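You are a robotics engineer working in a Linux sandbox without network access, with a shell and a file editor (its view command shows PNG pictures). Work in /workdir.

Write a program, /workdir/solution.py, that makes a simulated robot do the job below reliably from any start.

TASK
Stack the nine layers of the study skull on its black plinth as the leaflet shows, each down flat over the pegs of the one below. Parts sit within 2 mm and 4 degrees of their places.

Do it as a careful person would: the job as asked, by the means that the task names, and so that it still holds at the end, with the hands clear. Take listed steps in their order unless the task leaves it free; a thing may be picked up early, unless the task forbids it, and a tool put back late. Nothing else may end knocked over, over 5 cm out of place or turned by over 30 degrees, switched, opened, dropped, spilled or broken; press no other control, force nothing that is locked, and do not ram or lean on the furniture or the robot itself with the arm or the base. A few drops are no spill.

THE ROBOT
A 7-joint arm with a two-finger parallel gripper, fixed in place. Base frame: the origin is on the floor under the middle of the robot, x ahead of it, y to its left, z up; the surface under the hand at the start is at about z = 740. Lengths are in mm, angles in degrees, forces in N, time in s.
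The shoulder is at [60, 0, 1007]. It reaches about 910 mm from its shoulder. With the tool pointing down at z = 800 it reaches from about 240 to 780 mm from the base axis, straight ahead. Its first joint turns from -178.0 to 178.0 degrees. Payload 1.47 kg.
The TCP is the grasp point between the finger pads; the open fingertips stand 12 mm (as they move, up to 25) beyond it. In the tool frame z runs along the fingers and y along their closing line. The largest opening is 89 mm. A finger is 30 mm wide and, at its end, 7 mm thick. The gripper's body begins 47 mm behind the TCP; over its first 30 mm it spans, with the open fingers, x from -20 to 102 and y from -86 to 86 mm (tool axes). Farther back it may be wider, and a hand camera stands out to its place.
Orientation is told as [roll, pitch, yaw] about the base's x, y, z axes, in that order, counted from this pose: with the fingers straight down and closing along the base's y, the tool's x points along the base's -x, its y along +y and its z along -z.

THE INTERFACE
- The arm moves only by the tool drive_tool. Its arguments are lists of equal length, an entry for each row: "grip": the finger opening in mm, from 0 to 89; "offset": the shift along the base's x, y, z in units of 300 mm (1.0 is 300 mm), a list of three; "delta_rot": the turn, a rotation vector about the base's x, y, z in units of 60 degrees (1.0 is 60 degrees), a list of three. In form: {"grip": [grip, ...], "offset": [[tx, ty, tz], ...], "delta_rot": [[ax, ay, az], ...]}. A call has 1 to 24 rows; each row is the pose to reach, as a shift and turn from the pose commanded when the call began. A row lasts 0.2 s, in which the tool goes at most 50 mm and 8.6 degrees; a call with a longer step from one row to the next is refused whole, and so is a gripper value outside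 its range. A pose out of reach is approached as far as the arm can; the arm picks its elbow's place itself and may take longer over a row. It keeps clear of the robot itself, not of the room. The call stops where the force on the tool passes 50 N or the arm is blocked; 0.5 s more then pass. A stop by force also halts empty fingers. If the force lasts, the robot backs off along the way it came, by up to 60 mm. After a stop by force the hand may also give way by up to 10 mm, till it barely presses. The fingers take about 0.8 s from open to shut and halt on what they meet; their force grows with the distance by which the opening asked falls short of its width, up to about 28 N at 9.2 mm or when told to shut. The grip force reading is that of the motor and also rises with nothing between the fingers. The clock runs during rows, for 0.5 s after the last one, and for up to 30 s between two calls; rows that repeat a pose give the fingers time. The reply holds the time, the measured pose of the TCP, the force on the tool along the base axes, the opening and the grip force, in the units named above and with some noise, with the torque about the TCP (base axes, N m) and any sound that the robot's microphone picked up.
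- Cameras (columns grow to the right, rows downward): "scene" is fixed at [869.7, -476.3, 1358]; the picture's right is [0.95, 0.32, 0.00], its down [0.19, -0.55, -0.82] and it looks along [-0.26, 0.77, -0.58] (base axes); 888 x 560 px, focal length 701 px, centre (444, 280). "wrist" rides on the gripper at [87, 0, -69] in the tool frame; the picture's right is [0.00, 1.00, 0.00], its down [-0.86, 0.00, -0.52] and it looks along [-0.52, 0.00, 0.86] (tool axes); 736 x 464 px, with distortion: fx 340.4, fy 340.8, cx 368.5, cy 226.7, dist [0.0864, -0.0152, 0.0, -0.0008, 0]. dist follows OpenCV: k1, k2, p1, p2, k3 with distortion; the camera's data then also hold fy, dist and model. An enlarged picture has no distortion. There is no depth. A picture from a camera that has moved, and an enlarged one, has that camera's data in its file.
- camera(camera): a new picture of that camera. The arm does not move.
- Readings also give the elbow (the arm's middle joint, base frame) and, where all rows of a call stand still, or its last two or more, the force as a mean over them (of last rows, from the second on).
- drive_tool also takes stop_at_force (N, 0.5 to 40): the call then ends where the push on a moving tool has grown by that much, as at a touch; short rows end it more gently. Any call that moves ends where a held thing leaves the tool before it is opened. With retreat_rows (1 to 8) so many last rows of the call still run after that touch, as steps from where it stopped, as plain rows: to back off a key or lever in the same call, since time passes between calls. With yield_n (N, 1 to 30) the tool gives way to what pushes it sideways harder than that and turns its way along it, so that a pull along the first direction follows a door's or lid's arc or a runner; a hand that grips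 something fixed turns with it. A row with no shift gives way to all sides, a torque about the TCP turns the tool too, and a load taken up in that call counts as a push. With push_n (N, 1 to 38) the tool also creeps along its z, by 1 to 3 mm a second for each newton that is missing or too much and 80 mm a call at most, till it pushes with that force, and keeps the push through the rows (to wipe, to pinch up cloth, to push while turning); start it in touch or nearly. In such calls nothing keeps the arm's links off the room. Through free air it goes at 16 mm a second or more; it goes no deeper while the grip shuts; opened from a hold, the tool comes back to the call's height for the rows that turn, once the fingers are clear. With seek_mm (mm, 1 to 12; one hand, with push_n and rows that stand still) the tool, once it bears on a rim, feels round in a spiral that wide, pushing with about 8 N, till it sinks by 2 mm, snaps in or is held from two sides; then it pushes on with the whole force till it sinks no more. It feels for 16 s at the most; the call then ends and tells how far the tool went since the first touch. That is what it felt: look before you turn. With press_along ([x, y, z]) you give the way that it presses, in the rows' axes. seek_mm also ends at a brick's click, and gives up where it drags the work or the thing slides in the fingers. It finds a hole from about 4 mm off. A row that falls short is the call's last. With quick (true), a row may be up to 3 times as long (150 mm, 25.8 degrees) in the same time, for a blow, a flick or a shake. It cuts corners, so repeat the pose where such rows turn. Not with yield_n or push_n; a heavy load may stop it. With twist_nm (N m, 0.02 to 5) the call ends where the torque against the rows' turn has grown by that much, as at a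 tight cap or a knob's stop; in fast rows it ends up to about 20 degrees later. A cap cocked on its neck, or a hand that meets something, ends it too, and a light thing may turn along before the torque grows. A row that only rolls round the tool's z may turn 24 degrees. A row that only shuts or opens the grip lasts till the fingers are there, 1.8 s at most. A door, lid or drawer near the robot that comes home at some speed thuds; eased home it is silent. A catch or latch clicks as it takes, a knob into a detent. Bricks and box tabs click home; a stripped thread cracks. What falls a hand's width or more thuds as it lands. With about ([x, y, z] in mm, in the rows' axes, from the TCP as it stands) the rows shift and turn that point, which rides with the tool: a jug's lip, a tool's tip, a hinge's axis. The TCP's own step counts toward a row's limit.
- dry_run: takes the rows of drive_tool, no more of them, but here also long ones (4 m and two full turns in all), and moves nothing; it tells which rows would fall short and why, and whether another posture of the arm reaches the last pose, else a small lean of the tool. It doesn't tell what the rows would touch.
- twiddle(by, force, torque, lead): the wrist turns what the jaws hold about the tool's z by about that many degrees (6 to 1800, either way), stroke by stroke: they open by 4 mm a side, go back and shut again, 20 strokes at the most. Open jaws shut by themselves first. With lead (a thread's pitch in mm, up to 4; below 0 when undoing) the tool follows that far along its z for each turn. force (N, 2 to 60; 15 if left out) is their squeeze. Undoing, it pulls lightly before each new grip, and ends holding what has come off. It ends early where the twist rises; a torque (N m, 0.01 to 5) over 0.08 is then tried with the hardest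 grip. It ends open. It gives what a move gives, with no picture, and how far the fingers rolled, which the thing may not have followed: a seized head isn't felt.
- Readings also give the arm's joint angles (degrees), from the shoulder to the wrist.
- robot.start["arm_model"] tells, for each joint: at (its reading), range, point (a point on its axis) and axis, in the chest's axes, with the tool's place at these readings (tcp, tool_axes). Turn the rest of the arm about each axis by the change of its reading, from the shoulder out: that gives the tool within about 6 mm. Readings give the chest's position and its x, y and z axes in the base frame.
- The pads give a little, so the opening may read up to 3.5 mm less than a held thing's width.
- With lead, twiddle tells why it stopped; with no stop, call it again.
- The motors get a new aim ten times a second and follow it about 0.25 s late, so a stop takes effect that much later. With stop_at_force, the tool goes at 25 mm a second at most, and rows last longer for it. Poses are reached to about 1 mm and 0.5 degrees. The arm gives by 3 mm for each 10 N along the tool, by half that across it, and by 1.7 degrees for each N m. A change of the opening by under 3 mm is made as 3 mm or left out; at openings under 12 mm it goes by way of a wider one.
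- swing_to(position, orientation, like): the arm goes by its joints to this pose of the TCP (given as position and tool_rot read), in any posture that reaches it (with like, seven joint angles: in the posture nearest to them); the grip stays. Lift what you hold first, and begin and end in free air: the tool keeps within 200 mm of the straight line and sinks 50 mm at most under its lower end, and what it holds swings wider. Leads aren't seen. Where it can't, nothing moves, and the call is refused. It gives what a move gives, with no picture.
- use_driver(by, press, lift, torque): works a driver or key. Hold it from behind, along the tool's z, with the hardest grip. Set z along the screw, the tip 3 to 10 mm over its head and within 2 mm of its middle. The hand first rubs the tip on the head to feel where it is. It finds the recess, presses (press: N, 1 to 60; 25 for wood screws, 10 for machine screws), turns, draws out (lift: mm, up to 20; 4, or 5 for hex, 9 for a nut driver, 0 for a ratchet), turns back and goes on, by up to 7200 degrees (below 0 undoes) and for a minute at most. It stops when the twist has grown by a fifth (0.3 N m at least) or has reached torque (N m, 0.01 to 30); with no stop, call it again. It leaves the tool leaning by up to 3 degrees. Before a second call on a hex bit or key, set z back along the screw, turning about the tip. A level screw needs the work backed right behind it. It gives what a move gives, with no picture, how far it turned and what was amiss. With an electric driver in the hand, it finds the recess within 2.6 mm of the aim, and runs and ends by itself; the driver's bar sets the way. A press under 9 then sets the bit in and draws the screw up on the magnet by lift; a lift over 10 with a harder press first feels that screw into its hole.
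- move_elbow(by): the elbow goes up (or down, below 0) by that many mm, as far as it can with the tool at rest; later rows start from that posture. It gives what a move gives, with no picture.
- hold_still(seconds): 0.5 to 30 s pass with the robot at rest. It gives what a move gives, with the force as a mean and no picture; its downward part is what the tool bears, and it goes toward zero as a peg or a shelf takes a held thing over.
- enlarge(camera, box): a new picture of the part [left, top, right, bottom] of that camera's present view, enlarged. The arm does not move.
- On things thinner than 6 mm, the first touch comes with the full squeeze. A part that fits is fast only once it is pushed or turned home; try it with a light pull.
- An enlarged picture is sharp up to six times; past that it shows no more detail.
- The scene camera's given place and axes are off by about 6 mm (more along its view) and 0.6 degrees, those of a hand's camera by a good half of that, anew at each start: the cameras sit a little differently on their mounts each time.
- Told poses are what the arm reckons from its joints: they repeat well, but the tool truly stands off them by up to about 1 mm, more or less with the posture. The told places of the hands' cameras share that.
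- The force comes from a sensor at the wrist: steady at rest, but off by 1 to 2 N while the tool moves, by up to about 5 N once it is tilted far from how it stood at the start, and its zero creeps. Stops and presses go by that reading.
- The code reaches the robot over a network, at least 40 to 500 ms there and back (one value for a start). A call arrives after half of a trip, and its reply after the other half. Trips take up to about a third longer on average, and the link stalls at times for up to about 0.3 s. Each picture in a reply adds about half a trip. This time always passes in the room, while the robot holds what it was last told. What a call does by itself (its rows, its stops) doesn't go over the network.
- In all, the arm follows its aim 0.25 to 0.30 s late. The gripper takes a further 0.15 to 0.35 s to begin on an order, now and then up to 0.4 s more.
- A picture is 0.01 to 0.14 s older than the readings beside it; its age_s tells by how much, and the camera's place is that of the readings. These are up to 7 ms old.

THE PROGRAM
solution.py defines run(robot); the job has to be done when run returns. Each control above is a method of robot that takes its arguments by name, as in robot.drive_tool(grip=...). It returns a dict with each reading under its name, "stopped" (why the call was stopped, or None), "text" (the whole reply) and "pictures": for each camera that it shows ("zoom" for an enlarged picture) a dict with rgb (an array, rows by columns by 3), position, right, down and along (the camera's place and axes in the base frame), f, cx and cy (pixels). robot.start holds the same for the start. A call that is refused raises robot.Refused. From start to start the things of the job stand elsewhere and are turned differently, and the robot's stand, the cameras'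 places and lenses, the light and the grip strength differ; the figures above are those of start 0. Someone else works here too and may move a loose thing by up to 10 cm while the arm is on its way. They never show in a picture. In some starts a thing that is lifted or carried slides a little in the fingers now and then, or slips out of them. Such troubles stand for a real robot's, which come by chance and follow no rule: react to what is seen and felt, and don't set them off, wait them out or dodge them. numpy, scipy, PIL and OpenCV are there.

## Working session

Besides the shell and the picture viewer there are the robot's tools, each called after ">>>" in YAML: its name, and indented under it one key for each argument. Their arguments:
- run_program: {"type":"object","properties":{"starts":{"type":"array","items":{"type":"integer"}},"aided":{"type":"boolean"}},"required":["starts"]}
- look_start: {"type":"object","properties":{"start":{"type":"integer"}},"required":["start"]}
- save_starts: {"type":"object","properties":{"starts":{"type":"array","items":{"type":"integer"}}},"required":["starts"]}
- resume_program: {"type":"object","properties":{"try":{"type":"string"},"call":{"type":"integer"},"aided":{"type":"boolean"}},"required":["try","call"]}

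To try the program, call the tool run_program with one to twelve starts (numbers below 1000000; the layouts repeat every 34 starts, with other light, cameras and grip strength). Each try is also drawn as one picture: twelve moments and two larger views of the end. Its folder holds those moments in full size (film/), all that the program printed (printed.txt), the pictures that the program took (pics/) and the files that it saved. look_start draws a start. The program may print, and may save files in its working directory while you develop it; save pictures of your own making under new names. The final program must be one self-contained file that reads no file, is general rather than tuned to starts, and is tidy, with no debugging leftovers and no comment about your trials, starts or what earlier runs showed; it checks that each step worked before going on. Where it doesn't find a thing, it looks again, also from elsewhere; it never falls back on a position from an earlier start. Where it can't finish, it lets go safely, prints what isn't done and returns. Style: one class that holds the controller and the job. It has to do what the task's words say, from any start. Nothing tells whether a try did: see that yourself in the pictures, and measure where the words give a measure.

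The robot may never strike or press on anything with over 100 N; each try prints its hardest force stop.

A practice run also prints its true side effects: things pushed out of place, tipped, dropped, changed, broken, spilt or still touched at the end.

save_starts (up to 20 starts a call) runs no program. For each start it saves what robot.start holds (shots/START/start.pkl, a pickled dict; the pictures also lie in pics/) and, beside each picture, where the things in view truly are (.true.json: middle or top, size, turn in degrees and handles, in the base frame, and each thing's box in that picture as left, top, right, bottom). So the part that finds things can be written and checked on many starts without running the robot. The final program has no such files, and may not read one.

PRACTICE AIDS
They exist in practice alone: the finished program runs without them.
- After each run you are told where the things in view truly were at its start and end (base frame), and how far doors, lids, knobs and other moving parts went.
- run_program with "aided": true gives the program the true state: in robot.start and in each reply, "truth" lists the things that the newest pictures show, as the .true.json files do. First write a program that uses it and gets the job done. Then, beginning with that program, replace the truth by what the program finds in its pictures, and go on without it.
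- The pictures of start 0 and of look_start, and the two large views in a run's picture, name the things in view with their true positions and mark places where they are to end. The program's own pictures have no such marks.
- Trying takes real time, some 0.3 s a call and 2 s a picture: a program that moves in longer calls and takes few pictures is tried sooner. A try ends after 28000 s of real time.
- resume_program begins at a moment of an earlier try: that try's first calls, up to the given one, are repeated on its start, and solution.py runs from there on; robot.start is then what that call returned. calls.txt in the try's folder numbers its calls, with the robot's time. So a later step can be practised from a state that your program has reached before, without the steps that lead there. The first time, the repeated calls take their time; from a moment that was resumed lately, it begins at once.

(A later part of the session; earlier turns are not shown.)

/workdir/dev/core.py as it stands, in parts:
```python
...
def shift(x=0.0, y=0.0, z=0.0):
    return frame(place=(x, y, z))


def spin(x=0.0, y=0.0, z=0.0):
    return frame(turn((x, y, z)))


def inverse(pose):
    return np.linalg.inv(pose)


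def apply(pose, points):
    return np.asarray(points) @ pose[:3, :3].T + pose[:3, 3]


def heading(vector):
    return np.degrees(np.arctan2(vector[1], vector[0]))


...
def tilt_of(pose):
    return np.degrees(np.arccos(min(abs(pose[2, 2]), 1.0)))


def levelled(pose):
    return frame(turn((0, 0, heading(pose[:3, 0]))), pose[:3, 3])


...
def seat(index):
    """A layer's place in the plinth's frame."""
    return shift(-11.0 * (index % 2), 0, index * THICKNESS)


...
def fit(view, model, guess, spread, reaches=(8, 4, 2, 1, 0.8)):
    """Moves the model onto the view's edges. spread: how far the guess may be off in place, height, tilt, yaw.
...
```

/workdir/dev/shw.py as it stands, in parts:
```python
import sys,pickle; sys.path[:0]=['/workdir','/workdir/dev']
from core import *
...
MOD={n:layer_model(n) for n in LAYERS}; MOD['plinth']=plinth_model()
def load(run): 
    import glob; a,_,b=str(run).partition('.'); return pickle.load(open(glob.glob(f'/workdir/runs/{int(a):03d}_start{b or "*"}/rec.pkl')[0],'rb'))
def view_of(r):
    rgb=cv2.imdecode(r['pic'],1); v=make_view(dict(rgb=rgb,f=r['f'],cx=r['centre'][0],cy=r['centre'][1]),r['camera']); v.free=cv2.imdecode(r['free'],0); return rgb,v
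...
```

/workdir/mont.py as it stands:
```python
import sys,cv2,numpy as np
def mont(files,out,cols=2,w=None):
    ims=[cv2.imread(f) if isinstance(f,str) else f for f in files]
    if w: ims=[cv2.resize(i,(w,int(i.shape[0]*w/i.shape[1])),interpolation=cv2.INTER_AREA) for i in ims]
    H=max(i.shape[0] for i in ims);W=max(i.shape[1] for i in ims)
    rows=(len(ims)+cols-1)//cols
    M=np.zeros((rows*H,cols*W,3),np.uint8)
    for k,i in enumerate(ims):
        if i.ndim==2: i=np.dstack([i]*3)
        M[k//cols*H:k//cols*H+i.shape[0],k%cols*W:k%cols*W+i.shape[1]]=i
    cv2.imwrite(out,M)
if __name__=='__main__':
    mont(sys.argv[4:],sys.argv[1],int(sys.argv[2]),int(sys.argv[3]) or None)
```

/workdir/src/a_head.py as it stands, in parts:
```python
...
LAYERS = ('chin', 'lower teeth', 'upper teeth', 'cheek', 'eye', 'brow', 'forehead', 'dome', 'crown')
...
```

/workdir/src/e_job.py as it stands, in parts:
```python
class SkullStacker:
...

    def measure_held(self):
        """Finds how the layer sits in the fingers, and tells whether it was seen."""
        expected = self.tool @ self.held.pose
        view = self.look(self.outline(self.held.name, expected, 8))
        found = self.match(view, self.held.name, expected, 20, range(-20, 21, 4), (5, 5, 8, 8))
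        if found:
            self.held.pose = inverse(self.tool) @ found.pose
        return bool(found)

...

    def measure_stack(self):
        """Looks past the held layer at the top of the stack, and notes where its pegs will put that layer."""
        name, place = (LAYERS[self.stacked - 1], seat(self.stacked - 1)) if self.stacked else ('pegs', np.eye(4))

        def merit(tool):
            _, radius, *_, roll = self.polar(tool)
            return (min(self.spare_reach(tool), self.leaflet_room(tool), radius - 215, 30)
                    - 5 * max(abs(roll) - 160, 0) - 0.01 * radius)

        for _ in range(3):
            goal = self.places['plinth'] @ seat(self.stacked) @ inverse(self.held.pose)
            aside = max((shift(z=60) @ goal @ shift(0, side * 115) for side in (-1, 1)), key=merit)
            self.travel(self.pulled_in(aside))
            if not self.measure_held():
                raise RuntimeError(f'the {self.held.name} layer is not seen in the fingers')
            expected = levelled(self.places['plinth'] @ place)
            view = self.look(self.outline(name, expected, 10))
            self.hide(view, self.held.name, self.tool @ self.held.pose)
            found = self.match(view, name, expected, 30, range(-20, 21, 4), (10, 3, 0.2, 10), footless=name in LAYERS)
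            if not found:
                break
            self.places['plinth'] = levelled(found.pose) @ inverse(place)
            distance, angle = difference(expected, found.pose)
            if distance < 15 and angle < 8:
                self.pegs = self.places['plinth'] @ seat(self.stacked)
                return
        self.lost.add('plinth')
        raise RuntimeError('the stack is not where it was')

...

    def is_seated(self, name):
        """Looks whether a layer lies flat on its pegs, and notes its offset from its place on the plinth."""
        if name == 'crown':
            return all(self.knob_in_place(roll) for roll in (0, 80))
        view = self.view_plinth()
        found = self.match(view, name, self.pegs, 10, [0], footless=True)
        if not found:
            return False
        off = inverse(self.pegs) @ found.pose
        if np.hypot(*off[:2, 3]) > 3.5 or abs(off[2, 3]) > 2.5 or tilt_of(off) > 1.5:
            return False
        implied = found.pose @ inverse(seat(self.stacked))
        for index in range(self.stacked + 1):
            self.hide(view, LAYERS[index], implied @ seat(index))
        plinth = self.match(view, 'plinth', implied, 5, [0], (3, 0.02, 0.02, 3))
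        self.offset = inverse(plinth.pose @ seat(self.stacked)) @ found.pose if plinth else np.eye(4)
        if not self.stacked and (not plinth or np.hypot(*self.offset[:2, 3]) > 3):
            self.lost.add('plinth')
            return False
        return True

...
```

```bash
cd /workdir && cat dev/shw.py | head -30; cat > dev/bias.py <<'EOF'
import sys,glob; sys.path[:0]=['/workdir','/workdir/dev']
from shw import *
np.set_printoptions(precision=2,suppress=True,linewidth=200)
for run in sys.argv[1:]:
    R=load(run); rows={}
    for r in R:
        if r['found'] is None: continue
        if r['who']=='measure_stack':
            k=0 if r['name']=='pegs' else LAYERS.index(r['name'])+1
            rows.setdefault(k,{})['side']=r
        if r['who']=='measure_held': rows.setdefault(LAYERS.index(r['name']),{})['held']=r
        if r['who']=='is_seated' and r['name']!='plinth': cur=LAYERS.index(r['name']); rows[cur]['seat']=r
        if r['who']=='is_seated' and r['name']=='plinth': rows[cur]['pl']=r
    P=levelled(rows[0]['side']['found']); rad=P[:2,3]-[60,0]; 
    print(run,'r',np.linalg.norm(rad).round(),'radial in plinth frame',(inverse(P)[:2,:2]@rad/np.linalg.norm(rad)))
    for k in range(8):
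        d=rows[k]; L=lambda T,j:(inverse(P@seat(j))@T)[:2,3]
        pegs=L(d['side']['found'],max(k-1,0)); rel=L(d['seat']['guess'],k); nxt=L(rows[k+1]['side']['found'],k)
        t=inverse(P)@d['held']['tool']; ts=inverse(P)@d['side']['tool']
        print('  ',LAYERS[k][:5].ljust(5),'cam',int(np.sign(t[0,0])),'pitch %2d'%tilt_of(t),'side',int(np.sign(ts[1,3])),'pegs',pegs,'released',rel,'nextside-rel',nxt-rel,'top-rel',L(d['seat']['found'],k)-rel,'plinth',L(d['pl']['found'],0) if 'pl' in d else None,'off',(inverse(d['pl']['found']@seat(k))@d['seat']['found'])[:2,3] if 'pl' in d else None, 'vcam',int(np.sign((inverse(P)@d['seat']['tool'])[0,0])))
EOF
python3 dev/bias.py 17.1 17.12 17.19 17.22 17.0 17.21 17.24 17.26
```

```text
import sys,pickle; sys.path[:0]=['/workdir','/workdir/dev']
from core import *
from mont import mont
MOD={n:layer_model(n) for n in LAYERS}; MOD['plinth']=plinth_model()
def load(run): 
    import glob; a,_,b=str(run).partition('.'); return pickle.load(open(glob.glob(f'/workdir/runs/{int(a):03d}_start{b or "*"}/rec.pkl')[0],'rb'))
def view_of(r):
    rgb=cv2.imdecode(r['pic'],1); v=make_view(dict(rgb=rgb,f=r['f'],cx=r['centre'][0],cy=r['centre'][1]),r['camera']); v.free=cv2.imdecode(r['free'],0); return rgb,v
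def show(r,tag=''):
    rgb,v=view_of(r); im=rgb[...,::-1].copy(); m=MOD[r['name']]
    cv2.drawContours(im,cv2.findContours(v.free,cv2.RETR_LIST,cv2.CHAIN_APPROX_SIMPLE)[0],-1,(255,100,0),1)
    P=r['found'] if r['found'] is not None else r['guess']
    f=fit(v,m,P,(.01,.01,.01,.01),(.8,))
    eye=apply(inverse(P),v.camera[:3,3]); ray=m[:,:3]-eye; sl=(ray[:,:2]*m[:,3:5]).sum(1)/-ray[:,2]
    for pts,col in ((m[(sl>=m[:,5])&(sl<=m[:,6]),:3],(0,0,255)),(getattr(f,'points',np.zeros((0,3))),(0,200,0))):
        for p in project(v,apply(P,pts))[0]: cv2.circle(im,tuple(np.round(p.clip(-999,1999)*16).astype(int).tolist()),18,col,-1,cv2.LINE_AA,4)
    cv2.putText(im,f"{tag} {r['who']} {r['name']} {f.support:.2f}",(5,20),0,.6,(255,0,255),2); return im
if __name__=='__main__':
    ims=[]
    for a in sys.argv[1:]:
        if '.' in a: R=load(a); run=a
        else: ims.append(show(R[int(a)],run+':'+a))
    mont(ims,'/workdir/a.png',3 if len(ims)>4 else 2,600 if len(ims)>4 else 736)
17.1 r 594.0 radial in plinth frame [ 0.97 -0.22]
   chin  cam 1 pitch  0 side 1 pegs [0. 0.] released [0.5  0.48] nextside-rel [0.84 0.8 ] top-rel [-0.27  0.34] plinth [0.08 1.27] off [ 0.15 -0.45] vcam 1
   lower cam -1 pitch  0 side -1 pegs [1.35 1.29] released [1.16 1.18] nextside-rel [-1.49  0.04] top-rel [-1.62  0.37] plinth [0.1  1.34] off [-0.62  0.24] vcam 1
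   upper cam 1 pitch  0 side 1 pegs [-0.33  1.22] released [0.9  1.01] nextside-rel [-0.77 -0.3 ] top-rel [-0.61  0.3 ] plinth [0.11 1.32] off [0.13 0.05] vcam 1
   cheek cam 1 pitch  8 side 1 pegs [0.13 0.71] released [0.39 0.83] nextside-rel [-0.64 -0.11] top-rel [-1.04  0.34] plinth [0.15 1.37] off [-0.93 -0.05] vcam 1
   eye   cam 1 pitch  0 side 1 pegs [-0.26  0.71] released [0.55 0.93] nextside-rel [-0.04 -0.02] top-rel [-0.35  0.51] plinth [0.27 1.4 ] off [-0.29  0.27] vcam 1
   brow  cam 1 pitch  0 side 1 pegs [0.51 0.92] released [1.36 0.27] nextside-rel [-0.44 -0.61] top-rel [-0.52 -0.18] plinth [0.26 1.4 ] off [ 0.35 -1.26] vcam 1
   foreh cam 1 pitch  0 side 1 pegs [ 0.93 -0.34] released [ 1.26 -0.33] nextside-rel [-1.57  0.25] top-rel [-1.68  0.65] plinth [0.37 1.35] off [-1.27 -0.75] vcam 1
   dome  cam 1 pitch  0 side 1 pegs [-0.31 -0.08] released [0.6  0.17] nextside-rel [-0.41 -0.19] top-rel [-0.47 -0.42] plinth [0.28 1.11] off [-0.06 -1.01] vcam 1
17.12 r 383.0 radial in plinth frame [-0.76  0.65]
   chin  cam -1 pitch  0 side -1 pegs [0. 0.] released [0.25 0.23] nextside-rel [-0.75  0.12] top-rel [-0.78 -0.21] plinth [-0.03 -0.16] off [-0.51  0.18] vcam -1
   lower cam -1 pitch  0 side -1 pegs [-0.5   0.35] released [0.17 0.86] nextside-rel [-1.09 -0.46] top-rel [-0.83 -0.42] plinth [0.2 0.1] off [-0.91  0.34] vcam -1
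   upper cam -1 pitch 15 side -1 pegs [-0.92  0.41] released [-0.64  0.04] nextside-rel [ 0.13 -0.11] top-rel [ 0.34 -0.33] plinth [0.02 0.18] off [-0.34 -0.47] vcam -1
   cheek cam -1 pitch  0 side -1 pegs [-0.52 -0.07] released [-0.79  0.71] nextside-rel [-0.92 -0.31] top-rel [-0.7  -0.65] plinth [ 0.01 -0.04] off [-1.61 -0.07] vcam -1
   eye   cam -1 pitch  0 side -1 pegs [-1.72  0.4 ] released [-1.22  0.31] nextside-rel [-0.89 -0.18] top-rel [-0.71 -0.12] plinth [-0.15  0.06] off [-1.86  0.07] vcam -1
   brow  cam -1 pitch  0 side -1 pegs [-2.11  0.13] released [-1.43  0.09] nextside-rel [-0.78  0.18] top-rel [-0.87 -0.11] plinth [-0.28  0.02] off [-2.1  -0.09] vcam -1
   foreh cam -1 pitch  0 side -1 pegs [-2.2   0.27] released [-1.93  0.76] nextside-rel [-0.45 -0.03] top-rel [-0.49 -0.35] plinth [0.38 0.04] off [-3.26  0.38] vcam -1
   dome  cam -1 pitch  0 side -1 pegs [-2.38  0.73] released [-1.95  1.21] nextside-rel [-0.12 -0.1 ] top-rel [-0.09 -0.78] plinth [ 0.43 -0.14] off [-3.19  0.34] vcam -1
17.19 r 641.0 radial in plinth frame [-1.   -0.04]
   chin  cam -1 pitch  0 side 1 pegs [ 0. -0.] released [ 0.03 -0.15] nextside-rel [ 0.32 -0.2 ] top-rel [0.14 0.03] plinth [ 0.86 -0.48] off [-0.69  0.37] vcam -1
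   lower cam -1 pitch  0 side 1 pegs [ 0.35 -0.35] released [ 1.   -0.69] nextside-rel [0.05 0.29] top-rel [0.28 0.4 ] plinth [ 0.89 -0.37] off [0.44 0.15] vcam -1
   upper cam -1 pitch  0 side 1 pegs [ 1.05 -0.39] released [ 0.08 -0.4 ] nextside-rel [ 0.31 -0.07] top-rel [0.22 0.21] plinth [ 1.01 -0.3 ] off [-0.6   0.17] vcam -1
   cheek cam -1 pitch  7 side 1 pegs [ 0.4  -0.46] released [ 0.35 -0.2 ] nextside-rel [ 0.2  -0.64] top-rel [ 0.17 -0.23] plinth [ 1.07 -0.32] off [-0.4  -0.04] vcam -1
   eye   cam -1 pitch  0 side 1 pegs [ 0.55 -0.85] released [-0.06 -0.93] nextside-rel [1.55 0.25] top-rel [1.86 0.47] plinth [ 1.4  -0.39] off [ 0.61 -0.12] vcam -1
   brow  cam -1 pitch  0 side 1 pegs [ 1.49 -0.67] released [ 0.59 -0.87] nextside-rel [ 0.91 -0.13] top-rel [0.47 0.32] plinth [ 1.01 -0.28] off [ 0.38 -0.11] vcam -1
   foreh cam -1 pitch 15 side 1 pegs [ 1.5 -1. ] released [ 0.51 -0.59] nextside-rel [-0.08 -0.71] top-rel [-0.01 -0.27] plinth [ 1.46 -0.45] off [-0.65 -0.22] vcam -1
   dome  cam -1 pitch  0 side 1 pegs [ 0.43 -1.3 ] released [ 0.64 -0.56] nextside-rel [0.91 0.77] top-rel [ 1.44 -0.09] plinth [ 2.3  -0.56] off [-0.42 -0.07] vcam -1
17.22 r 525.0 radial in plinth frame [ 0.99 -0.11]
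   chin  cam 1 pitch  0 side 1 pegs [0. 0.] released [0.29 0.4 ] nextside-rel [0.06 0.06] top-rel [-0.29 -0.05] plinth [-0.27  0.69] off [ 0.26 -0.33] vcam 1
   lower cam 1 pitch  3 side 1 pegs [0.34 0.46] released [0.59 0.43] nextside-rel [-0.24  0.37] top-rel [-0.56  0.52] plinth [-0.26  0.56] off [0.26 0.35] vcam 1
   upper cam 1 pitch  0 side 1 pegs [0.35 0.8 ] released [0.3  0.33] nextside-rel [-0.64 -0.55] top-rel [-1.04 -0.79] plinth [-0.26  0.19] off [-0.53 -0.79] vcam 1
   cheek cam 1 pitch  0 side 1 pegs [-0.34 -0.22] released [-0.09  0.15] nextside-rel [ 0.41 -0.35] top-rel [ 0.09 -0.3 ] plinth [-0.15  0.39] off [ 0.03 -0.63] vcam 1
   eye   cam 1 pitch  0 side 1 pegs [ 0.32 -0.2 ] released [0.38 0.49] nextside-rel [ 0.24 -0.31] top-rel [ 0.05 -0.5 ] plinth [-0.24  0.1 ] off [ 0.52 -0.29] vcam 1
   brow  cam 1 pitch  0 side 1 pegs [0.62 0.17] released [0.33 0.07] nextside-rel [ 0.1  -0.32] top-rel [-0.11 -0.47] plinth [-0.3   0.29] off [ 0.39 -0.97] vcam 1
   foreh cam 1 pitch  0 side 1 pegs [ 0.43 -0.25] released [0.71 0.58] nextside-rel [ 0.07 -0.26] top-rel [-0.07 -0.38] plinth [-0.08  0.29] off [ 0.49 -0.17] vcam 1
   dome  cam 1 pitch  0 side 1 pegs [0.78 0.31] released [1.06 0.56] nextside-rel [-0.18  0.35] top-rel [ 0.06 -0.09] plinth [-0.2   0.13] off [ 1.7  -0.01] vcam 1
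17.0 r 637.0 radial in plinth frame [-0.95  0.32]
   chin  cam -1 pitch  0 side -1 pegs [0. 0.] released [-0.44  0.57] nextside-rel [ 0.79 -0.13] top-rel [ 0.28 -0.16] plinth [0.49 0.62] off [-0.65 -0.21] vcam -1
   lower cam -1 pitch  0 side -1 pegs [0.35 0.44] released [0.06 0.35] nextside-rel [ 1.36 -0.13] top-rel [ 0.71 -0.36] plinth [0.49 0.48] off [ 0.32 -0.53] vcam -1
   upper cam -1 pitch  0 side -1 pegs [1.42 0.22] released [0.9  1.24] nextside-rel [ 1.   -0.06] top-rel [ 0.57 -0.04] plinth [0.84 0.56] off [0.7  0.64] vcam -1
   cheek cam -1 pitch 16 side -1 pegs [1.9  1.17] released [0.6  0.76] nextside-rel [ 1.22 -0.2 ] top-rel [ 0.67 -0.34] plinth [0.5  0.45] off [ 0.91 -0.16] vcam -1
   eye   cam -1 pitch  0 side -1 pegs [1.83 0.56] released [1.05 1.16] nextside-rel [ 1.19 -0.46] top-rel [ 0.96 -0.58] plinth [0.75 0.56] off [ 1.39 -0.05] vcam -1
   brow  cam -1 pitch  0 side -1 pegs [2.24 0.71] released [1.75 0.65] nextside-rel [0.66 0.41] top-rel [0.41 0.21] plinth [1.   0.58] off [1.25 0.27] vcam -1
   foreh cam -1 pitch  0 side -1 pegs [2.41 1.06] released [1.82 1.05] nextside-rel [0.59 0.36] top-rel [0.37 0.1 ] plinth [1.06 0.42] off [1.33 0.94] vcam -1
   dome  cam -1 pitch  0 side -1 pegs [2.41 1.42] released [1.58 1.31] nextside-rel [ 0.31 -0.24] top-rel [ 0.91 -0.38] plinth [1.15 0.6 ] off [1.54 0.13] vcam -1
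17.21 r 627.0 radial in plinth frame [ 0.98 -0.2 ]
   chin  cam 1 pitch  0 side 1 pegs [ 0. -0.] released [ 0.33 -0.12] nextside-rel [0.28 0.22] top-rel [0.39 0.3 ] plinth [0.43 0.57] off [ 0.29 -0.39] vcam 1
   lower cam 1 pitch  3 side 1 pegs [0.62 0.11] released [0.94 0.84] nextside-rel [-0.51 -0.99] top-rel [-0.67 -1.06] plinth [0.44 0.31] off [-0.16 -0.53] vcam 1
   upper cam 1 pitch  0 side 1 pegs [ 0.43 -0.15] released [0.93 0.66] nextside-rel [ 0.3  -0.44] top-rel [ 0.62 -0.45] plinth [0.63 0.53] off [ 0.94 -0.37] vcam 1
   cheek cam 1 pitch  0 side 1 pegs [1.23 0.22] released [1.12 0.23] nextside-rel [0.14 0.28] top-rel [0.12 0.45] plinth [0.55 0.54] off [0.74 0.19] vcam 1
   eye   cam -1 pitch  0 side -1 pegs [1.25 0.5 ] released [1.25 0.11] nextside-rel [-0.65 -1.09] top-rel [-0.61 -0.03] plinth [0.54 0.6 ] off [-0.   -0.57] vcam 1
   brow  cam 1 pitch  0 side 1 pegs [ 0.6  -0.98] released [ 1.03 -0.92] nextside-rel [-0.79  0.09] top-rel [-0.49  0.11] plinth [0.55 0.33] off [ 0.08 -1.15] vcam 1
   foreh cam 1 pitch  0 side 1 pegs [ 0.25 -0.83] released [ 1.14 -0.01] nextside-rel [-0.93 -0.59] top-rel [-0.82  0.08] plinth [0.71 0.89] off [-0.44 -0.72] vcam 1
   dome  cam 1 pitch  0 side 1 pegs [ 0.21 -0.6 ] released [ 0.99 -0.56] nextside-rel [ 0.47 -0.12] top-rel [ 0.   -0.31] plinth [0.37 0.69] off [ 1.42 -1.41] vcam 1
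17.24 r 623.0 radial in plinth frame [-0.97  0.22]
   chin  cam -1 pitch  0 side -1 pegs [0. 0.] released [-0.25  0.73] nextside-rel [ 0.14 -0.11] top-rel [-0.24 -0.46] plinth [ 0.2  -0.06] off [-0.69  0.32] vcam -1
   lower cam -1 pitch 16 side -1 pegs [-0.11  0.62] released [-0.39  0.29] nextside-rel [0.02 0.01] top-rel [-0.28 -0.07] plinth [0.24 0.09] off [-0.94  0.12] vcam -1
   upper cam -1 pitch  0 side -1 pegs [-0.37  0.3 ] released [0.17 0.31] nextside-rel [ 0.52 -0.05] top-rel [ 0.24 -0.19] plinth [0.28 0.15] off [0.13 0.01] vcam -1
   cheek cam -1 pitch  0 side -1 pegs [0.7  0.26] released [0.09 0.38] nextside-rel [ 0.47 -0.18] top-rel [ 0.22 -0.49] plinth [0.02 0.15] off [ 0.26 -0.28] vcam -1
   eye   cam -1 pitch  0 side -1 pegs [0.56 0.2 ] released [-0.52  0.13] nextside-rel [ 0.42 -0.11] top-rel [0.16 0.01] plinth [0.02 0.24] off [-0.47 -0.13] vcam -1
   brow  cam -1 pitch  0 side -1 pegs [-0.09  0.02] released [0.03 0.33] nextside-rel [ 0.05 -0.01] top-rel [-0.03  0.16] plinth [0.29 0.32] off [-0.39  0.23] vcam -1
   foreh cam -1 pitch  8 side -1 pegs [0.08 0.32] released [-0.4   0.31] nextside-rel [0.01 0.33] top-rel [-0.35 -0.13] plinth [0.27 0.12] off [-1.12  0.28] vcam -1
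   dome  cam -1 pitch  0 side -1 pegs [-0.38  0.64] released [-0.51  0.2 ] nextside-rel [0.41 0.2 ] top-rel [ 0.06 -0.  ] plinth [0.71 0.23] off [-1.82 -0.06] vcam -1
17.26 r 501.0 radial in plinth frame [-0.97  0.26]
   chin  cam -1 pitch  0 side -1 pegs [0. 0.] released [ 0.45 -0.2 ] nextside-rel [-0.32  0.86] top-rel [-0.24  0.23] plinth [0.95 0.23] off [-0.74 -0.21] vcam -1
   lower cam -1 pitch  0 side -1 pegs [0.14 0.66] released [0.13 0.9 ] nextside-rel [-0.31  0.14] top-rel [0.41 0.13] plinth [1.18 0.44] off [-0.65  0.58] vcam -1
   upper cam -1 pitch 16 side -1 pegs [-0.18  1.04] released [-0.51  0.24] nextside-rel [-0.22  0.8 ] top-rel [0.36 0.46] plinth [1.   0.38] off [-1.13  0.36] vcam -1
   cheek cam -1 pitch  0 side -1 pegs [-0.73  1.04] released [-0.48  1.14] nextside-rel [-0.58 -0.11] top-rel [-0.23 -0.2 ] plinth [0.7 0.4] off [-1.37  0.46] vcam -1
   eye   cam -1 pitch  0 side -1 pegs [-1.06  1.03] released [-1.1   1.04] nextside-rel [-0.49  0.47] top-rel [0.42 0.12] plinth [1.34 0.51] off [-1.99  0.63] vcam -1
   brow  cam -1 pitch  0 side -1 pegs [-1.59  1.51] released [-1.44  1.6 ] nextside-rel [-0.35  0.67] top-rel [0.01 0.4 ] plinth [0.61 0.53] off [-2.    1.57] vcam -1
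   foreh cam -1 pitch  0 side -1 pegs [-1.79  2.27] released [-1.82  1.93] nextside-rel [-0.26  0.24] top-rel [0.2  0.06] plinth [1.05 0.55] off [-2.37  1.76] vcam -1
   dome  cam -1 pitch  0 side -1 pegs [-2.07  2.17] released [-1.73  2.05] nextside-rel [-0.56 -0.16] top-rel [ 0.08 -0.41] plinth [1.18 0.51] off [-2.87  1.12] vcam -1
```

```bash
cd /workdir && cat > dev/t_tr.py <<'EOF'
import sys,glob; sys.path[:0]=['/workdir','/workdir/dev']
from shw import *
R=load('17.12')
for i in (10,34,52): 
    r=R[i]; print(r['who'],r['name'],r['f'],cv2.imdecode(r['pic'],1).shape)
    for n,x in r['truth'].items(): print('   ',x)
EOF
python3 dev/t_tr.py | cut -c1-330; python3 dev/shw.py 17.12 11 35 53 17.19 11 41 53
```

```text
is_seated chin 551.5 (461, 736, 3)
    {'name': 'skull plinth', 'centre': [361.0, -228.0, 751.0], 'size': [110.0, 176.0, 23.0], 'yaw': -86.0, 'tilt': 0, 'foot_top_z': [740.0, 763.0]}
    {'name': 'chin layer', 'centre': [360.0, -228.0, 765.0], 'size': [74.0, 134.0, 18.0], 'yaw': -86.0, 'tilt': 0, 'foot_top_z': [756.0, 774.0]}
    {'name': 'lower teeth layer', 'centre': [558.0, -84.0, 757.0], 'size': [81.0, 140.0, 18.0], 'yaw': -31.0, 'tilt': 0, 'foot_top_z': [748.0, 766.0]}
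    {'name': 'upper teeth layer', 'centre': [584.0, -544.0, 757.0], 'size': [91.0, 142.0, 18.0], 'yaw': 179.0, 'tilt': 0, 'foot_top_z': [748.0, 766.0]}
    {'name': 'cheek layer', 'centre': [555.0, -411.0, 757.0], 'size': [91.0, 135.0, 18.0], 'yaw': -92.0, 'tilt': 0, 'foot_top_z': [748.0, 766.0]}
    {'name': 'eye layer', 'centre': [418.0, -24.0, 757.0], 'size': [89.0, 129.0, 18.0], 'yaw': -5.0, 'tilt': 0, 'foot_top_z': [748.0, 766.0]}
    {'name': 'brow layer', 'centre': [371.0, -523.0, 757.0], 'size': [89.0, 125.0, 18.0], 'yaw': -92.0, 'tilt': 0, 'foot_top_z': [748.0, 766.0]}
    {'name': 'forehead layer', 'centre': [606.0, 130.0, 754.0], 'size': [85.0, 106.0, 18.0], 'yaw': -93.0, 'tilt': 6, 'foot_top_z': [738.0, 770.0]}
    {'name': 'dome layer', 'centre': [308.0, 59.0, 756.0], 'size': [75.0, 90.0, 16.0], 'yaw': -90.0, 'tilt': 0, 'foot_top_z': [748.0, 764.0]}
    {'name': 'crown layer', 'centre': [415.0, 164.0, 754.0], 'size': [52.0, 58.0, 29.0], 'yaw': -71.0, 'tilt': 0, 'foot_top_z': [740.0, 769.0]}
is_seated eye 626.3 (461, 736, 3)
    {'name': 'skull plinth', 'centre': [361.0, -228.0, 751.0], 'size': [110.0, 176.0, 23.0], 'yaw': -86.0, 'tilt': 0, 'foot_top_z': [740.0, 763.0]}
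    {'name': 'chin layer', 'centre': [360.0, -228.0, 765.0], 'size': [74.0, 134.0, 18.0], 'yaw': -86.0, 'tilt': 0, 'foot_top_z': [756.0, 774.0]}
    {'name': 'lower teeth layer', 'centre': [369.0, -227.0, 776.0], 'size': [81.0, 140.0, 18.0], 'yaw': -86.0, 'tilt': 0, 'foot_top_z': [767.0, 785.0]}
    {'name': 'upper teeth layer', 'centre': [374.0, -227.0, 787.0], 'size': [91.0, 142.0, 18.0], 'yaw': -86.0, 'tilt': 0, 'foot_top_z': [778.0, 797.0]}
    {'name': 'cheek layer', 'centre': [379.0, -227.0, 799.0], 'size': [91.0, 135.0, 18.0], 'yaw': -86.0, 'tilt': 0, 'foot_top_z': [790.0, 808.0]}
    {'name': 'eye layer', 'centre': [382.0, -226.0, 810.0], 'size': [89.0, 129.0, 18.0], 'yaw': -86.0, 'tilt': 0, 'foot_top_z': [801.0, 819.0]}
    {'name': 'brow layer', 'centre': [371.0, -523.0, 757.0], 'size': [89.0, 125.0, 18.0], 'yaw': -92.0, 'tilt': 0, 'foot_top_z': [748.0, 766.0]}
    {'name': 'forehead layer', 'centre': [606.0, 130.0, 754.0], 'size': [85.0, 106.0, 18.0], 'yaw': -93.0, 'tilt': 6, 'foot_top_z': [738.0, 770.0]}
    {'name': 'dome layer', 'centre': [308.0, 59.0, 756.0], 'size': [75.0, 90.0, 16.0], 'yaw': -90.0, 'tilt': 0, 'foot_top_z': [748.0, 764.0]}
    {'name': 'crown layer', 'centre': [415.0, 164.0, 754.0], 'size': [52.0, 58.0, 29.0], 'yaw': -71.0, 'tilt': 0, 'foot_top_z': [740.0, 769.0]}
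is_seated dome 682.6 (461, 736, 3)
    {'name': 'skull plinth', 'centre': [361.0, -228.0, 751.0], 'size': [110.0, 176.0, 23.0], 'yaw': -86.0, 'tilt': 0, 'foot_top_z': [740.0, 763.0]}
    {'name': 'chin layer', 'centre': [360.0, -228.0, 765.0], 'size': [74.0, 134.0, 18.0], 'yaw': -86.0, 'tilt': 0, 'foot_top_z': [756.0, 774.0]}
    {'name': 'lower teeth layer', 'centre': [369.0, -227.0, 776.0], 'size': [81.0, 140.0, 18.0], 'yaw': -86.0, 'tilt': 0, 'foot_top_z': [767.0, 785.0]}
    {'name': 'upper teeth layer', 'centre': [374.0, -227.0, 787.0], 'size': [91.0, 142.0, 18.0], 'yaw': -86.0, 'tilt': 0, 'foot_top_z': [778.0, 797.0]}
    {'name': 'cheek layer', 'centre': [379.0, -227.0, 799.0], 'size': [91.0, 135.0, 18.0], 'yaw': -86.0, 'tilt': 0, 'foot_top_z': [790.0, 808.0]}
    {'name': 'eye layer', 'centre': [382.0, -227.0, 810.0], 'size': [89.0, 129.0, 18.0], 'yaw': -86.0, 'tilt': 0, 'foot_top_z': [801.0, 819.0]}
    {'name': 'brow layer', 'centre': [381.0, -227.0, 821.0], 'size': [89.0, 125.0, 18.0], 'yaw': -85.0, 'tilt': 0, 'foot_top_z': [812.0, 830.0]}
    {'name': 'forehead layer', 'centre': [385.0, -227.0, 832.0], 'size': [85.0, 106.0, 18.0], 'yaw': -85.0, 'tilt': 0, 'foot_top_z': [823.0, 841.0]}
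    {'name': 'dome layer', 'centre': [381.0, -227.0, 842.0], 'size': [75.0, 90.0, 16.0], 'yaw': -86.0, 'tilt': 0, 'foot_top_z': [834.0, 851.0]}
    {'name': 'crown layer', 'centre': [415.0, 164.0, 754.0], 'size': [52.0, 58.0, 29.0], 'yaw': -71.0, 'tilt': 0, 'foot_top_z': [740.0, 769.0]}
```

View /workdir/a.png

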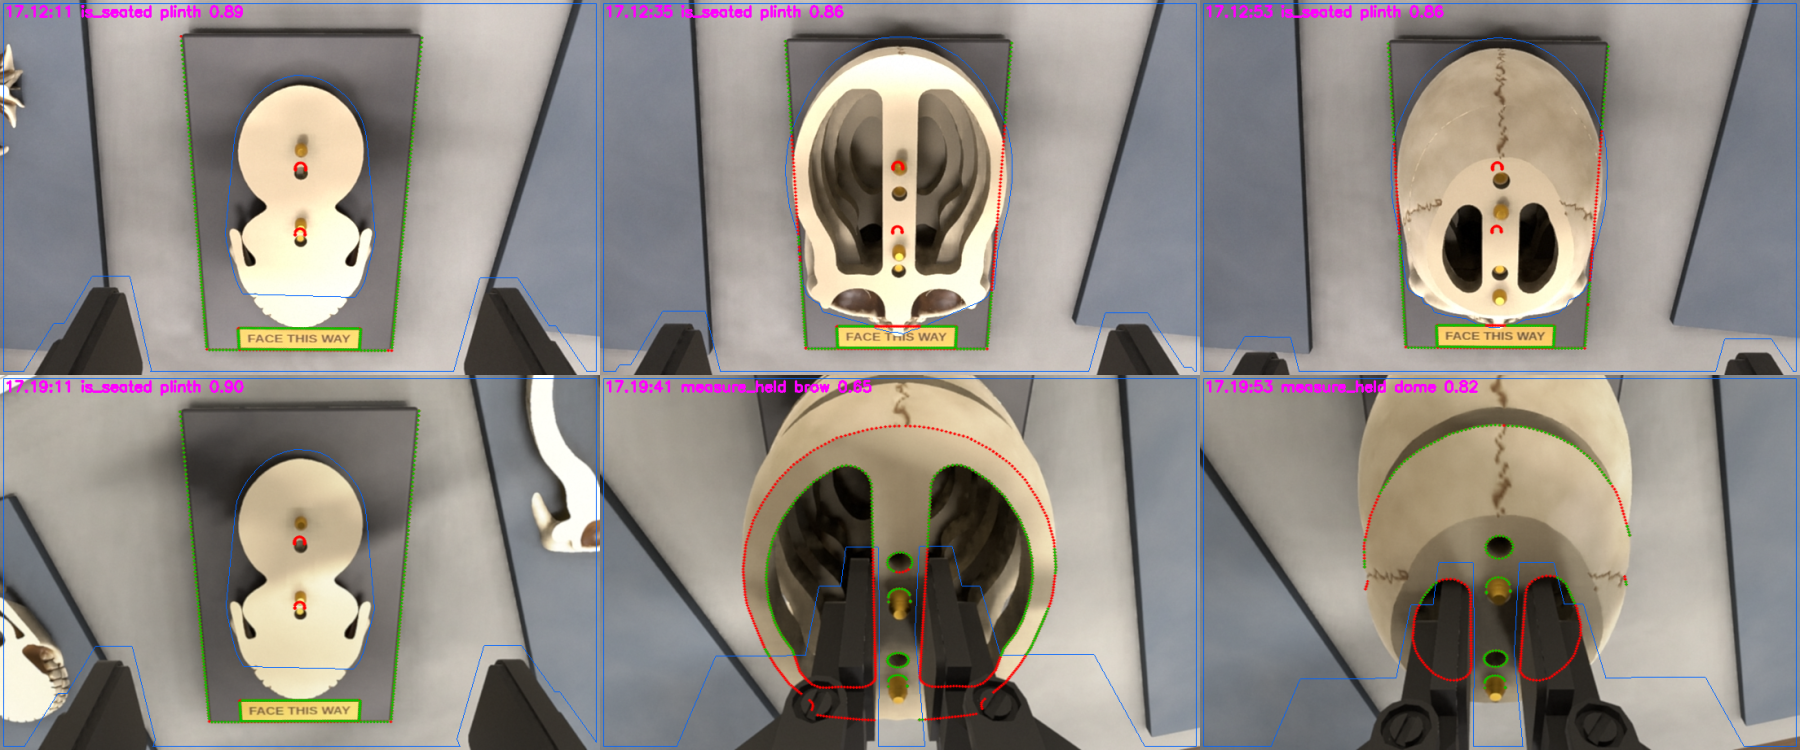

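```bash
cd /workdir && cat > dev/t_off.py <<'EOF'
import sys,glob; sys.path[:0]=['/workdir','/workdir/dev']
from shw import *
np.set_printoptions(precision=2,suppress=True,linewidth=220)
CX={'chin':9.2,'lower teeth':12.5,'upper teeth':-3.5,'cheek':2.9,'eye':-12.1,'brow':.4,'forehead':-14.1,'dome':.4,'crown':-4.2,'plinth':7}
ALL={}
for run in sys.argv[1:]:
    R=load(run); rows={}
    for r in R:
        if r['found'] is None: continue
        if r['who']=='measure_stack':
            k=0 if r['name']=='pegs' else LAYERS.index(r['name'])+1
            rows.setdefault(k,{})['side']=r
        if r['who']=='is_seated' and r['name']!='plinth': cur=LAYERS.index(r['name']); rows[cur]['seat']=r
        if r['who']=='is_seated' and r['name']=='plinth': rows[cur]['pl']=r
    P=levelled(rows[0]['side']['found'])
    out={}
    for k in range(8):
        d=rows[k]; n=LAYERS[k]; m=MOD[n]; m=m[m[:,2]>1]
        v1=view_of(d['seat'])[1]; v2=view_of(d['pl'])[1]
        def at(T,z): T=levelled(T); T[2,3]=z; return T
        a=fit(v1,m,at(d['seat']['found'],756+k*11.2),(3,.02,.02,3),(2,1,.8)); b=fit(v2,MOD['plinth'],at(d['pl']['found'],756),(3,.02,.02,3),(2,1,.8))
        b2=fit(v2,MOD['plinth'],b.pose,(3,3,.02,3),(2,1,.8)); a2=fit(v1,m,at(a.pose,b2.pose[2,3]+k*11.2),(3,.02,.02,3),(2,1,.8))
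        a3=fit(v1,m,a.pose,(3,3,.02,3),(2,1,.8))
        o=lambda a,b:(inverse(b@seat(k))@a)[:2,3]
        T=d['pl']['truth']; Pt=shift(*T['plinth']['centre'][:2],756)@spin(z=heading(b.pose[:3,0]))@shift(-7)
        for key,val in dict(old=o(d['seat']['found'],d['pl']['found']),level=o(a.pose,b.pose),zfree=o(a2.pose,b2.pose),zboth=o(a3.pose,b2.pose),side=o(rows[k+1]['side']['found'],P),truth=apply(inverse(Pt@seat(k)),T[n]['centre'])[:2]-[CX[n],0],plinth=(inverse(P)@b.pose)[:2,3],z=[b2.pose[2,3]-756,a3.pose[2,3]-756-k*11.2]).items(): out.setdefault(key,[]).append(val)
    print(run)
    for key,val in out.items(): val=np.array(val); print('  ',key.ljust(6),val[:,0],val[:,1]); ALL.setdefault(key,[]).append(val)
ALL={k:np.array(v) for k,v in ALL.items()}
for key in ('old','level','zfree','zboth','side'):
    e=ALL[key]-ALL['truth']; print(key,'mean by layer',e.mean(0).T); e=e-e.mean(0); print('   sd',e.std((0,1)),'within run',(e-e.mean(1,keepdims=True)).std((0,1)), 'rel. chin, top 3',(e[:,5:].mean(1)-e[:,:2].mean(1)).std(0))
EOF
python3 dev/t_off.py 17.1 17.12 17.19 17.22 17.0 17.21 17.24 17.26
```

```text
17.1
   old    [ 0.15 -0.62  0.13 -0.93 -0.29  0.35 -1.27 -0.06] [-0.45  0.24  0.05 -0.05  0.27 -1.26 -0.75 -1.01]
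   level  [ 0.22 -0.46  0.23 -0.89  0.06  0.58 -0.58 -0.22] [-0.41  0.24 -0.05 -0.25 -0.08 -1.3  -1.11 -1.45]
   zfree  [ 0.25 -0.42  0.28 -0.8   0.03  0.53 -0.5  -0.09] [-0.42  0.23 -0.05 -0.27 -0.08 -1.32 -1.1  -1.43]
   zboth  [ 0.25 -0.45  0.24 -0.69  0.07  0.68 -0.59 -0.18] [-0.42  0.23 -0.05 -0.27 -0.08 -1.32 -1.09 -1.43]
   side   [ 1.35 -0.33  0.13 -0.26  0.51  0.93 -0.31  0.19] [ 1.29  1.22  0.71  0.71  0.92 -0.34 -0.08 -0.03]
   truth  [-1.41 -1.69 -0.9  -1.92 -0.11 -0.03 -1.53 -0.82] [-0.62  0.55  0.03 -0.66 -0.21 -1.46 -1.35 -0.83]
   plinth [0.06 0.08 0.1  0.14 0.24 0.24 0.34 0.29] [1.24 1.34 1.35 1.42 1.48 1.41 1.39 1.17]
   z      [ 0.07  0.1   0.17  0.2  -0.06 -0.11  0.18  0.32] [ 0.06  0.03  0.02  0.42  0.03  0.22 -0.02  0.08]
17.12
   old    [-0.51 -0.91 -0.34 -1.61 -1.86 -2.1  -3.26 -3.19] [ 0.18  0.34 -0.47 -0.07  0.07 -0.09  0.38  0.34]
   level  [-0.41 -0.55 -0.2  -1.36 -1.71 -1.88 -2.22 -1.83] [ 0.12  0.31 -0.45  0.16  0.17 -0.04  0.35  0.6 ]
   zfree  [-0.37 -0.61 -0.22 -1.26 -1.63 -1.8  -2.17 -1.71] [ 0.12  0.31 -0.45  0.16  0.16 -0.05  0.34  0.58]
   zboth  [-0.4  -0.62 -0.2  -1.24 -1.59 -1.74 -1.84 -1.4 ] [ 0.12  0.31 -0.45  0.16  0.16 -0.04  0.35  0.59]
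   side   [-0.5  -0.92 -0.52 -1.72 -2.11 -2.2  -2.38 -2.08] [ 0.35  0.41 -0.07  0.4   0.13  0.27  0.73  1.1 ]
   truth  [-1.2  -1.48 -1.54 -2.92 -1.99 -2.5  -2.98 -2.42] [-0.08  0.55 -0.05  0.42 -0.33 -0.41 -0.08  0.59]
   plinth [-0.03 -0.08 -0.12 -0.07 -0.17 -0.42 -0.37 -0.19] [-0.12  0.11  0.17 -0.09  0.03  0.01  0.05 -0.16]
   z      [ 0.07 -0.13 -0.03  0.24  0.25  0.2   0.19  0.44] [ 0.24 -0.09 -0.11  0.17  0.14 -0.11 -0.78 -0.51]
17.19
   old    [-0.69  0.44 -0.6  -0.4   0.61  0.38 -0.65 -0.42] [ 0.37  0.15  0.17 -0.04 -0.12 -0.11 -0.22 -0.07]
   level  [-0.83  0.08 -0.99 -0.67  0.26 -0.18 -1.    0.21] [ 0.21  0.06  0.08 -0.15 -0.05 -0.29 -0.5  -0.11]
   zfree  [-0.81  0.11 -0.94 -0.77  0.28 -0.18 -0.96  0.22] [ 0.21  0.06  0.08 -0.11 -0.06 -0.29 -0.51 -0.12]
   zboth  [-0.83  0.12 -0.89 -0.74  0.38 -0.06 -0.6   0.62] [ 0.21  0.06  0.08 -0.11 -0.05 -0.28 -0.49 -0.12]
   side   [0.35 1.05 0.4  0.55 1.49 1.5  0.43 1.55] [-0.35 -0.39 -0.46 -0.85 -0.67 -1.   -1.3   0.21]
   truth  [-0.87  0.12 -1.16 -1.45  1.22 -0.28  0.08  1.05] [ 0.49  0.28  0.99 -0.06 -0.54 -0.54 -0.19 -0.05]
   plinth [1.01 1.15 1.23 1.07 1.43 1.06 1.13 1.52] [-0.37 -0.33 -0.28 -0.27 -0.41 -0.25 -0.4  -0.48]
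   z      [ 0.04  0.05  0.09 -0.23  0.06 -0.    0.14  0.03] [ 0.15  0.03 -0.1  -0.38 -0.33 -0.39 -0.87 -1.13]
17.22
   old    [ 0.26  0.26 -0.53  0.03  0.52  0.39  0.49  1.7 ] [-0.33  0.35 -0.79 -0.63 -0.29 -0.97 -0.17 -0.01]
   level  [ 0.27  0.43 -0.22  0.33  0.86  0.71  0.9   1.37] [-0.18  0.56 -0.51 -0.42 -0.07 -0.5  -0.07  0.44]
   zfree  [ 0.36  0.45 -0.35  0.26  0.8   0.58  1.02  1.41] [-0.18  0.56 -0.52 -0.43 -0.07 -0.53 -0.07  0.43]
   zboth  [ 0.33  0.37 -0.43  0.24  0.77  0.58  0.83  1.2 ] [-0.18  0.56 -0.52 -0.43 -0.07 -0.53 -0.07  0.43]
   side   [ 0.34  0.35 -0.34  0.32  0.62  0.43  0.78  0.88] [ 0.46  0.8  -0.22 -0.2   0.17 -0.25  0.31  0.91]
   truth  [-1.26 -1.17 -1.2  -0.7   1.07 -0.43  0.85  0.16] [ 0.35  0.72 -0.09 -0.55 -0.28 -0.31 -0.07  0.98]
   plinth [-0.27 -0.28 -0.28 -0.17 -0.25 -0.32 -0.1  -0.19] [0.58 0.47 0.11 0.33 0.07 0.17 0.28 0.11]
   z      [ 0.18  0.03 -0.34 -0.14 -0.12 -0.26  0.29  0.08] [ 0.11 -0.16 -0.57 -0.19 -0.2  -0.26 -0.21 -0.43]
17.0
   old    [-0.65  0.32  0.7   0.91  1.39  1.25  1.33  1.54] [-0.21 -0.53  0.64 -0.16 -0.05  0.27  0.94  0.13]
   level  [-0.85  0.06  0.57  0.58  1.18  1.2   1.09  1.29] [-0.27 -0.55  0.62 -0.02  0.06  0.22  0.65  0.32]
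   zfree  [-0.85  0.08  0.47  0.5   1.12  1.16  1.06  1.32] [-0.27 -0.55  0.63 -0.02  0.06  0.22  0.66  0.32]
   zboth  [-0.87  0.07  0.5   0.48  1.15  1.22  1.25  1.51] [-0.27 -0.55  0.63 -0.02  0.06  0.22  0.66  0.31]
   side   [0.35 1.42 1.9  1.83 2.24 2.41 2.41 1.89] [0.44 0.22 1.17 0.56 0.71 1.06 1.42 1.07]
   truth  [-1.46 -0.83  0.61  0.97  2.14  1.38  2.    2.06] [-0.68 -0.96 -0.4  -0.56 -0.68 -1.36 -0.05 -0.62]
   plinth [0.66 0.67 0.75 0.63 0.74 0.88 0.8  1.02] [0.66 0.49 0.58 0.42 0.54 0.59 0.47 0.59]
   z      [-0.01  0.02 -0.26 -0.2  -0.15 -0.08 -0.15  0.15] [ 0.05  0.02 -0.38 -0.14 -0.27 -0.31 -0.64 -0.38]
17.21
   old    [ 0.29 -0.16  0.94  0.74 -0.    0.08 -0.44  1.42] [-0.39 -0.53 -0.37  0.19 -0.57 -1.15 -0.72 -1.41]
   level  [ 0.27 -0.05  0.99  0.85  0.24  0.   -0.21  0.74] [-0.3  -0.45 -0.27  0.15 -0.52 -1.12 -0.78 -1.48]
   zfree  [ 0.27 -0.12  1.05  0.88  0.43  0.26  0.09  0.92] [-0.3  -0.45 -0.26  0.15 -0.53 -1.04 -0.7  -1.43]
   zboth  [ 0.21 -0.2   0.9   0.65  0.18 -0.04 -0.32  0.41] [-0.31 -0.45 -0.27  0.15 -0.53 -1.06 -0.69 -1.45]
   side   [0.62 0.43 1.23 1.25 0.6  0.25 0.21 1.46] [ 0.11 -0.15  0.22  0.5  -0.98 -0.83 -0.6  -0.68]
   truth  [-0.07 -0.85  0.6   0.24  0.72 -0.06 -0.11  0.65] [-0.68 -0.8  -0.15  0.49 -0.26 -0.98 -0.33 -1.67]
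   plinth [0.44 0.46 0.63 0.55 0.53 0.56 0.69 0.37] [0.51 0.28 0.49 0.55 0.6  0.33 0.84 0.61]
   z      [-0.   -0.2   0.18  0.07  0.38  0.47  0.75  0.43] [-0.12 -0.41 -0.25 -0.41 -0.15 -0.09 -0.3  -0.86]
17.24
   old    [-0.69 -0.94  0.13  0.26 -0.47 -0.39 -1.12 -1.82] [ 0.32  0.12  0.01 -0.28 -0.13  0.23  0.28 -0.06]
   level  [-0.76 -0.83  0.14  0.31 -0.33 -0.22 -0.83 -0.64] [ 0.2   0.04 -0.05 -0.3  -0.1   0.09 -0.02 -0.08]
   zfree  [-0.58 -0.74  0.21  0.32 -0.23 -0.17 -0.79 -0.55] [ 0.21  0.04 -0.05 -0.3  -0.1   0.09 -0.02 -0.08]
   zboth  [-0.65 -0.77  0.23  0.29 -0.21 -0.11 -0.54 -0.34] [ 0.21  0.04 -0.05 -0.3  -0.1   0.09 -0.02 -0.09]
   side   [-0.11 -0.37  0.7   0.56 -0.09  0.08 -0.38 -0.1 ] [0.62 0.3  0.26 0.2  0.02 0.32 0.64 0.4 ]
   truth  [-0.8  -2.31 -0.9  -0.51 -0.11 -0.82 -0.92 -1.61] [ 0.17 -0.25  0.02 -0.5  -0.23 -0.85 -0.57 -0.23]
   plinth [ 0.46  0.29  0.3   0.03  0.04  0.24 -0.08  0.26] [0.02 0.12 0.17 0.15 0.23 0.35 0.17 0.25]
   z      [0.32 0.2  0.16 0.01 0.26 0.19 0.2  0.38] [ 0.64  0.31  0.08  0.1   0.2   0.04 -0.46 -0.25]
17.26
   old    [-0.74 -0.65 -1.13 -1.37 -1.99 -2.   -2.37 -2.87] [-0.21  0.58  0.36  0.46  0.63  1.57  1.76  1.12]
   level  [-0.72 -0.69 -1.15 -1.51 -2.05 -2.14 -2.8  -2.72] [-0.32  0.5   0.28  0.51  0.65  1.37  1.24  1.06]
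   zfree  [-0.64 -0.64 -1.14 -1.52 -2.   -2.05 -2.77 -2.7 ] [-0.32  0.5   0.28  0.51  0.64  1.36  1.23  1.06]
   zboth  [-0.66 -0.64 -1.11 -1.54 -1.97 -2.01 -2.49 -2.54] [-0.32  0.5   0.28  0.51  0.64  1.36  1.24  1.06]
   side   [ 0.14 -0.18 -0.73 -1.06 -1.59 -1.79 -2.07 -2.29] [0.66 1.04 1.04 1.03 1.51 2.27 2.17 1.89]
   truth  [-1.2  -1.53 -1.53 -1.97 -0.96 -2.46 -2.   -2.46] [0.04 0.72 0.52 1.33 1.2  1.21 2.09 1.21]
   plinth [1.02 1.28 0.98 0.79 1.37 0.72 0.9  0.94] [0.31 0.47 0.4  0.39 0.51 0.56 0.7  0.52]
   z      [ 0.16  0.12  0.03 -0.04  0.12  0.25  0.16  0.06] [ 0.23  0.14 -0.07  0.01 -0.02  0.09 -0.55 -0.37]
old mean by layer [[ 0.72  0.94  0.67  0.74 -0.51  0.39 -0.33 -0.04]
 [ 0.03 -0.01 -0.16 -0.06  0.14  0.4   0.26 -0.04]]
   sd [0.47 0.47] within run [0.39 0.3 ] rel. chin, top 3 [0.28 0.3 ]
level mean by layer [[ 0.68  0.97  0.67  0.74 -0.43  0.41 -0.13  0.2 ]
 [ 0.   -0.01 -0.15 -0.03  0.17  0.39  0.04 -0.01]]
   sd [0.56 0.44] within run [0.31 0.29] rel. chin, top 3 [0.35 0.32]
zfree mean by layer [[ 0.74  0.98  0.68  0.73 -0.4   0.44 -0.05  0.28]
 [ 0.01 -0.01 -0.15 -0.02  0.17  0.39  0.05 -0.  ]]
   sd [0.57 0.44] within run [0.32 0.28] rel. chin, top 3 [0.39 0.3 ]
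zboth mean by layer [[ 0.71  0.95  0.66  0.71 -0.4   0.47  0.04  0.33]
 [ 0.01 -0.01 -0.15 -0.02  0.17  0.39  0.05 -0.01]]
   sd [0.56 0.44] within run [0.31 0.28] rel. chin, top 3 [0.42 0.3 ]
side mean by layer [[ 1.35  1.4   1.1   1.22 -0.04  0.85  0.41  0.61]
 [ 0.57  0.33  0.22  0.31  0.39  0.77  0.48  0.69]]
   sd [0.46 0.7 ] within run [0.37 0.35] rel. chin, top 3 [0.48 0.37]
```

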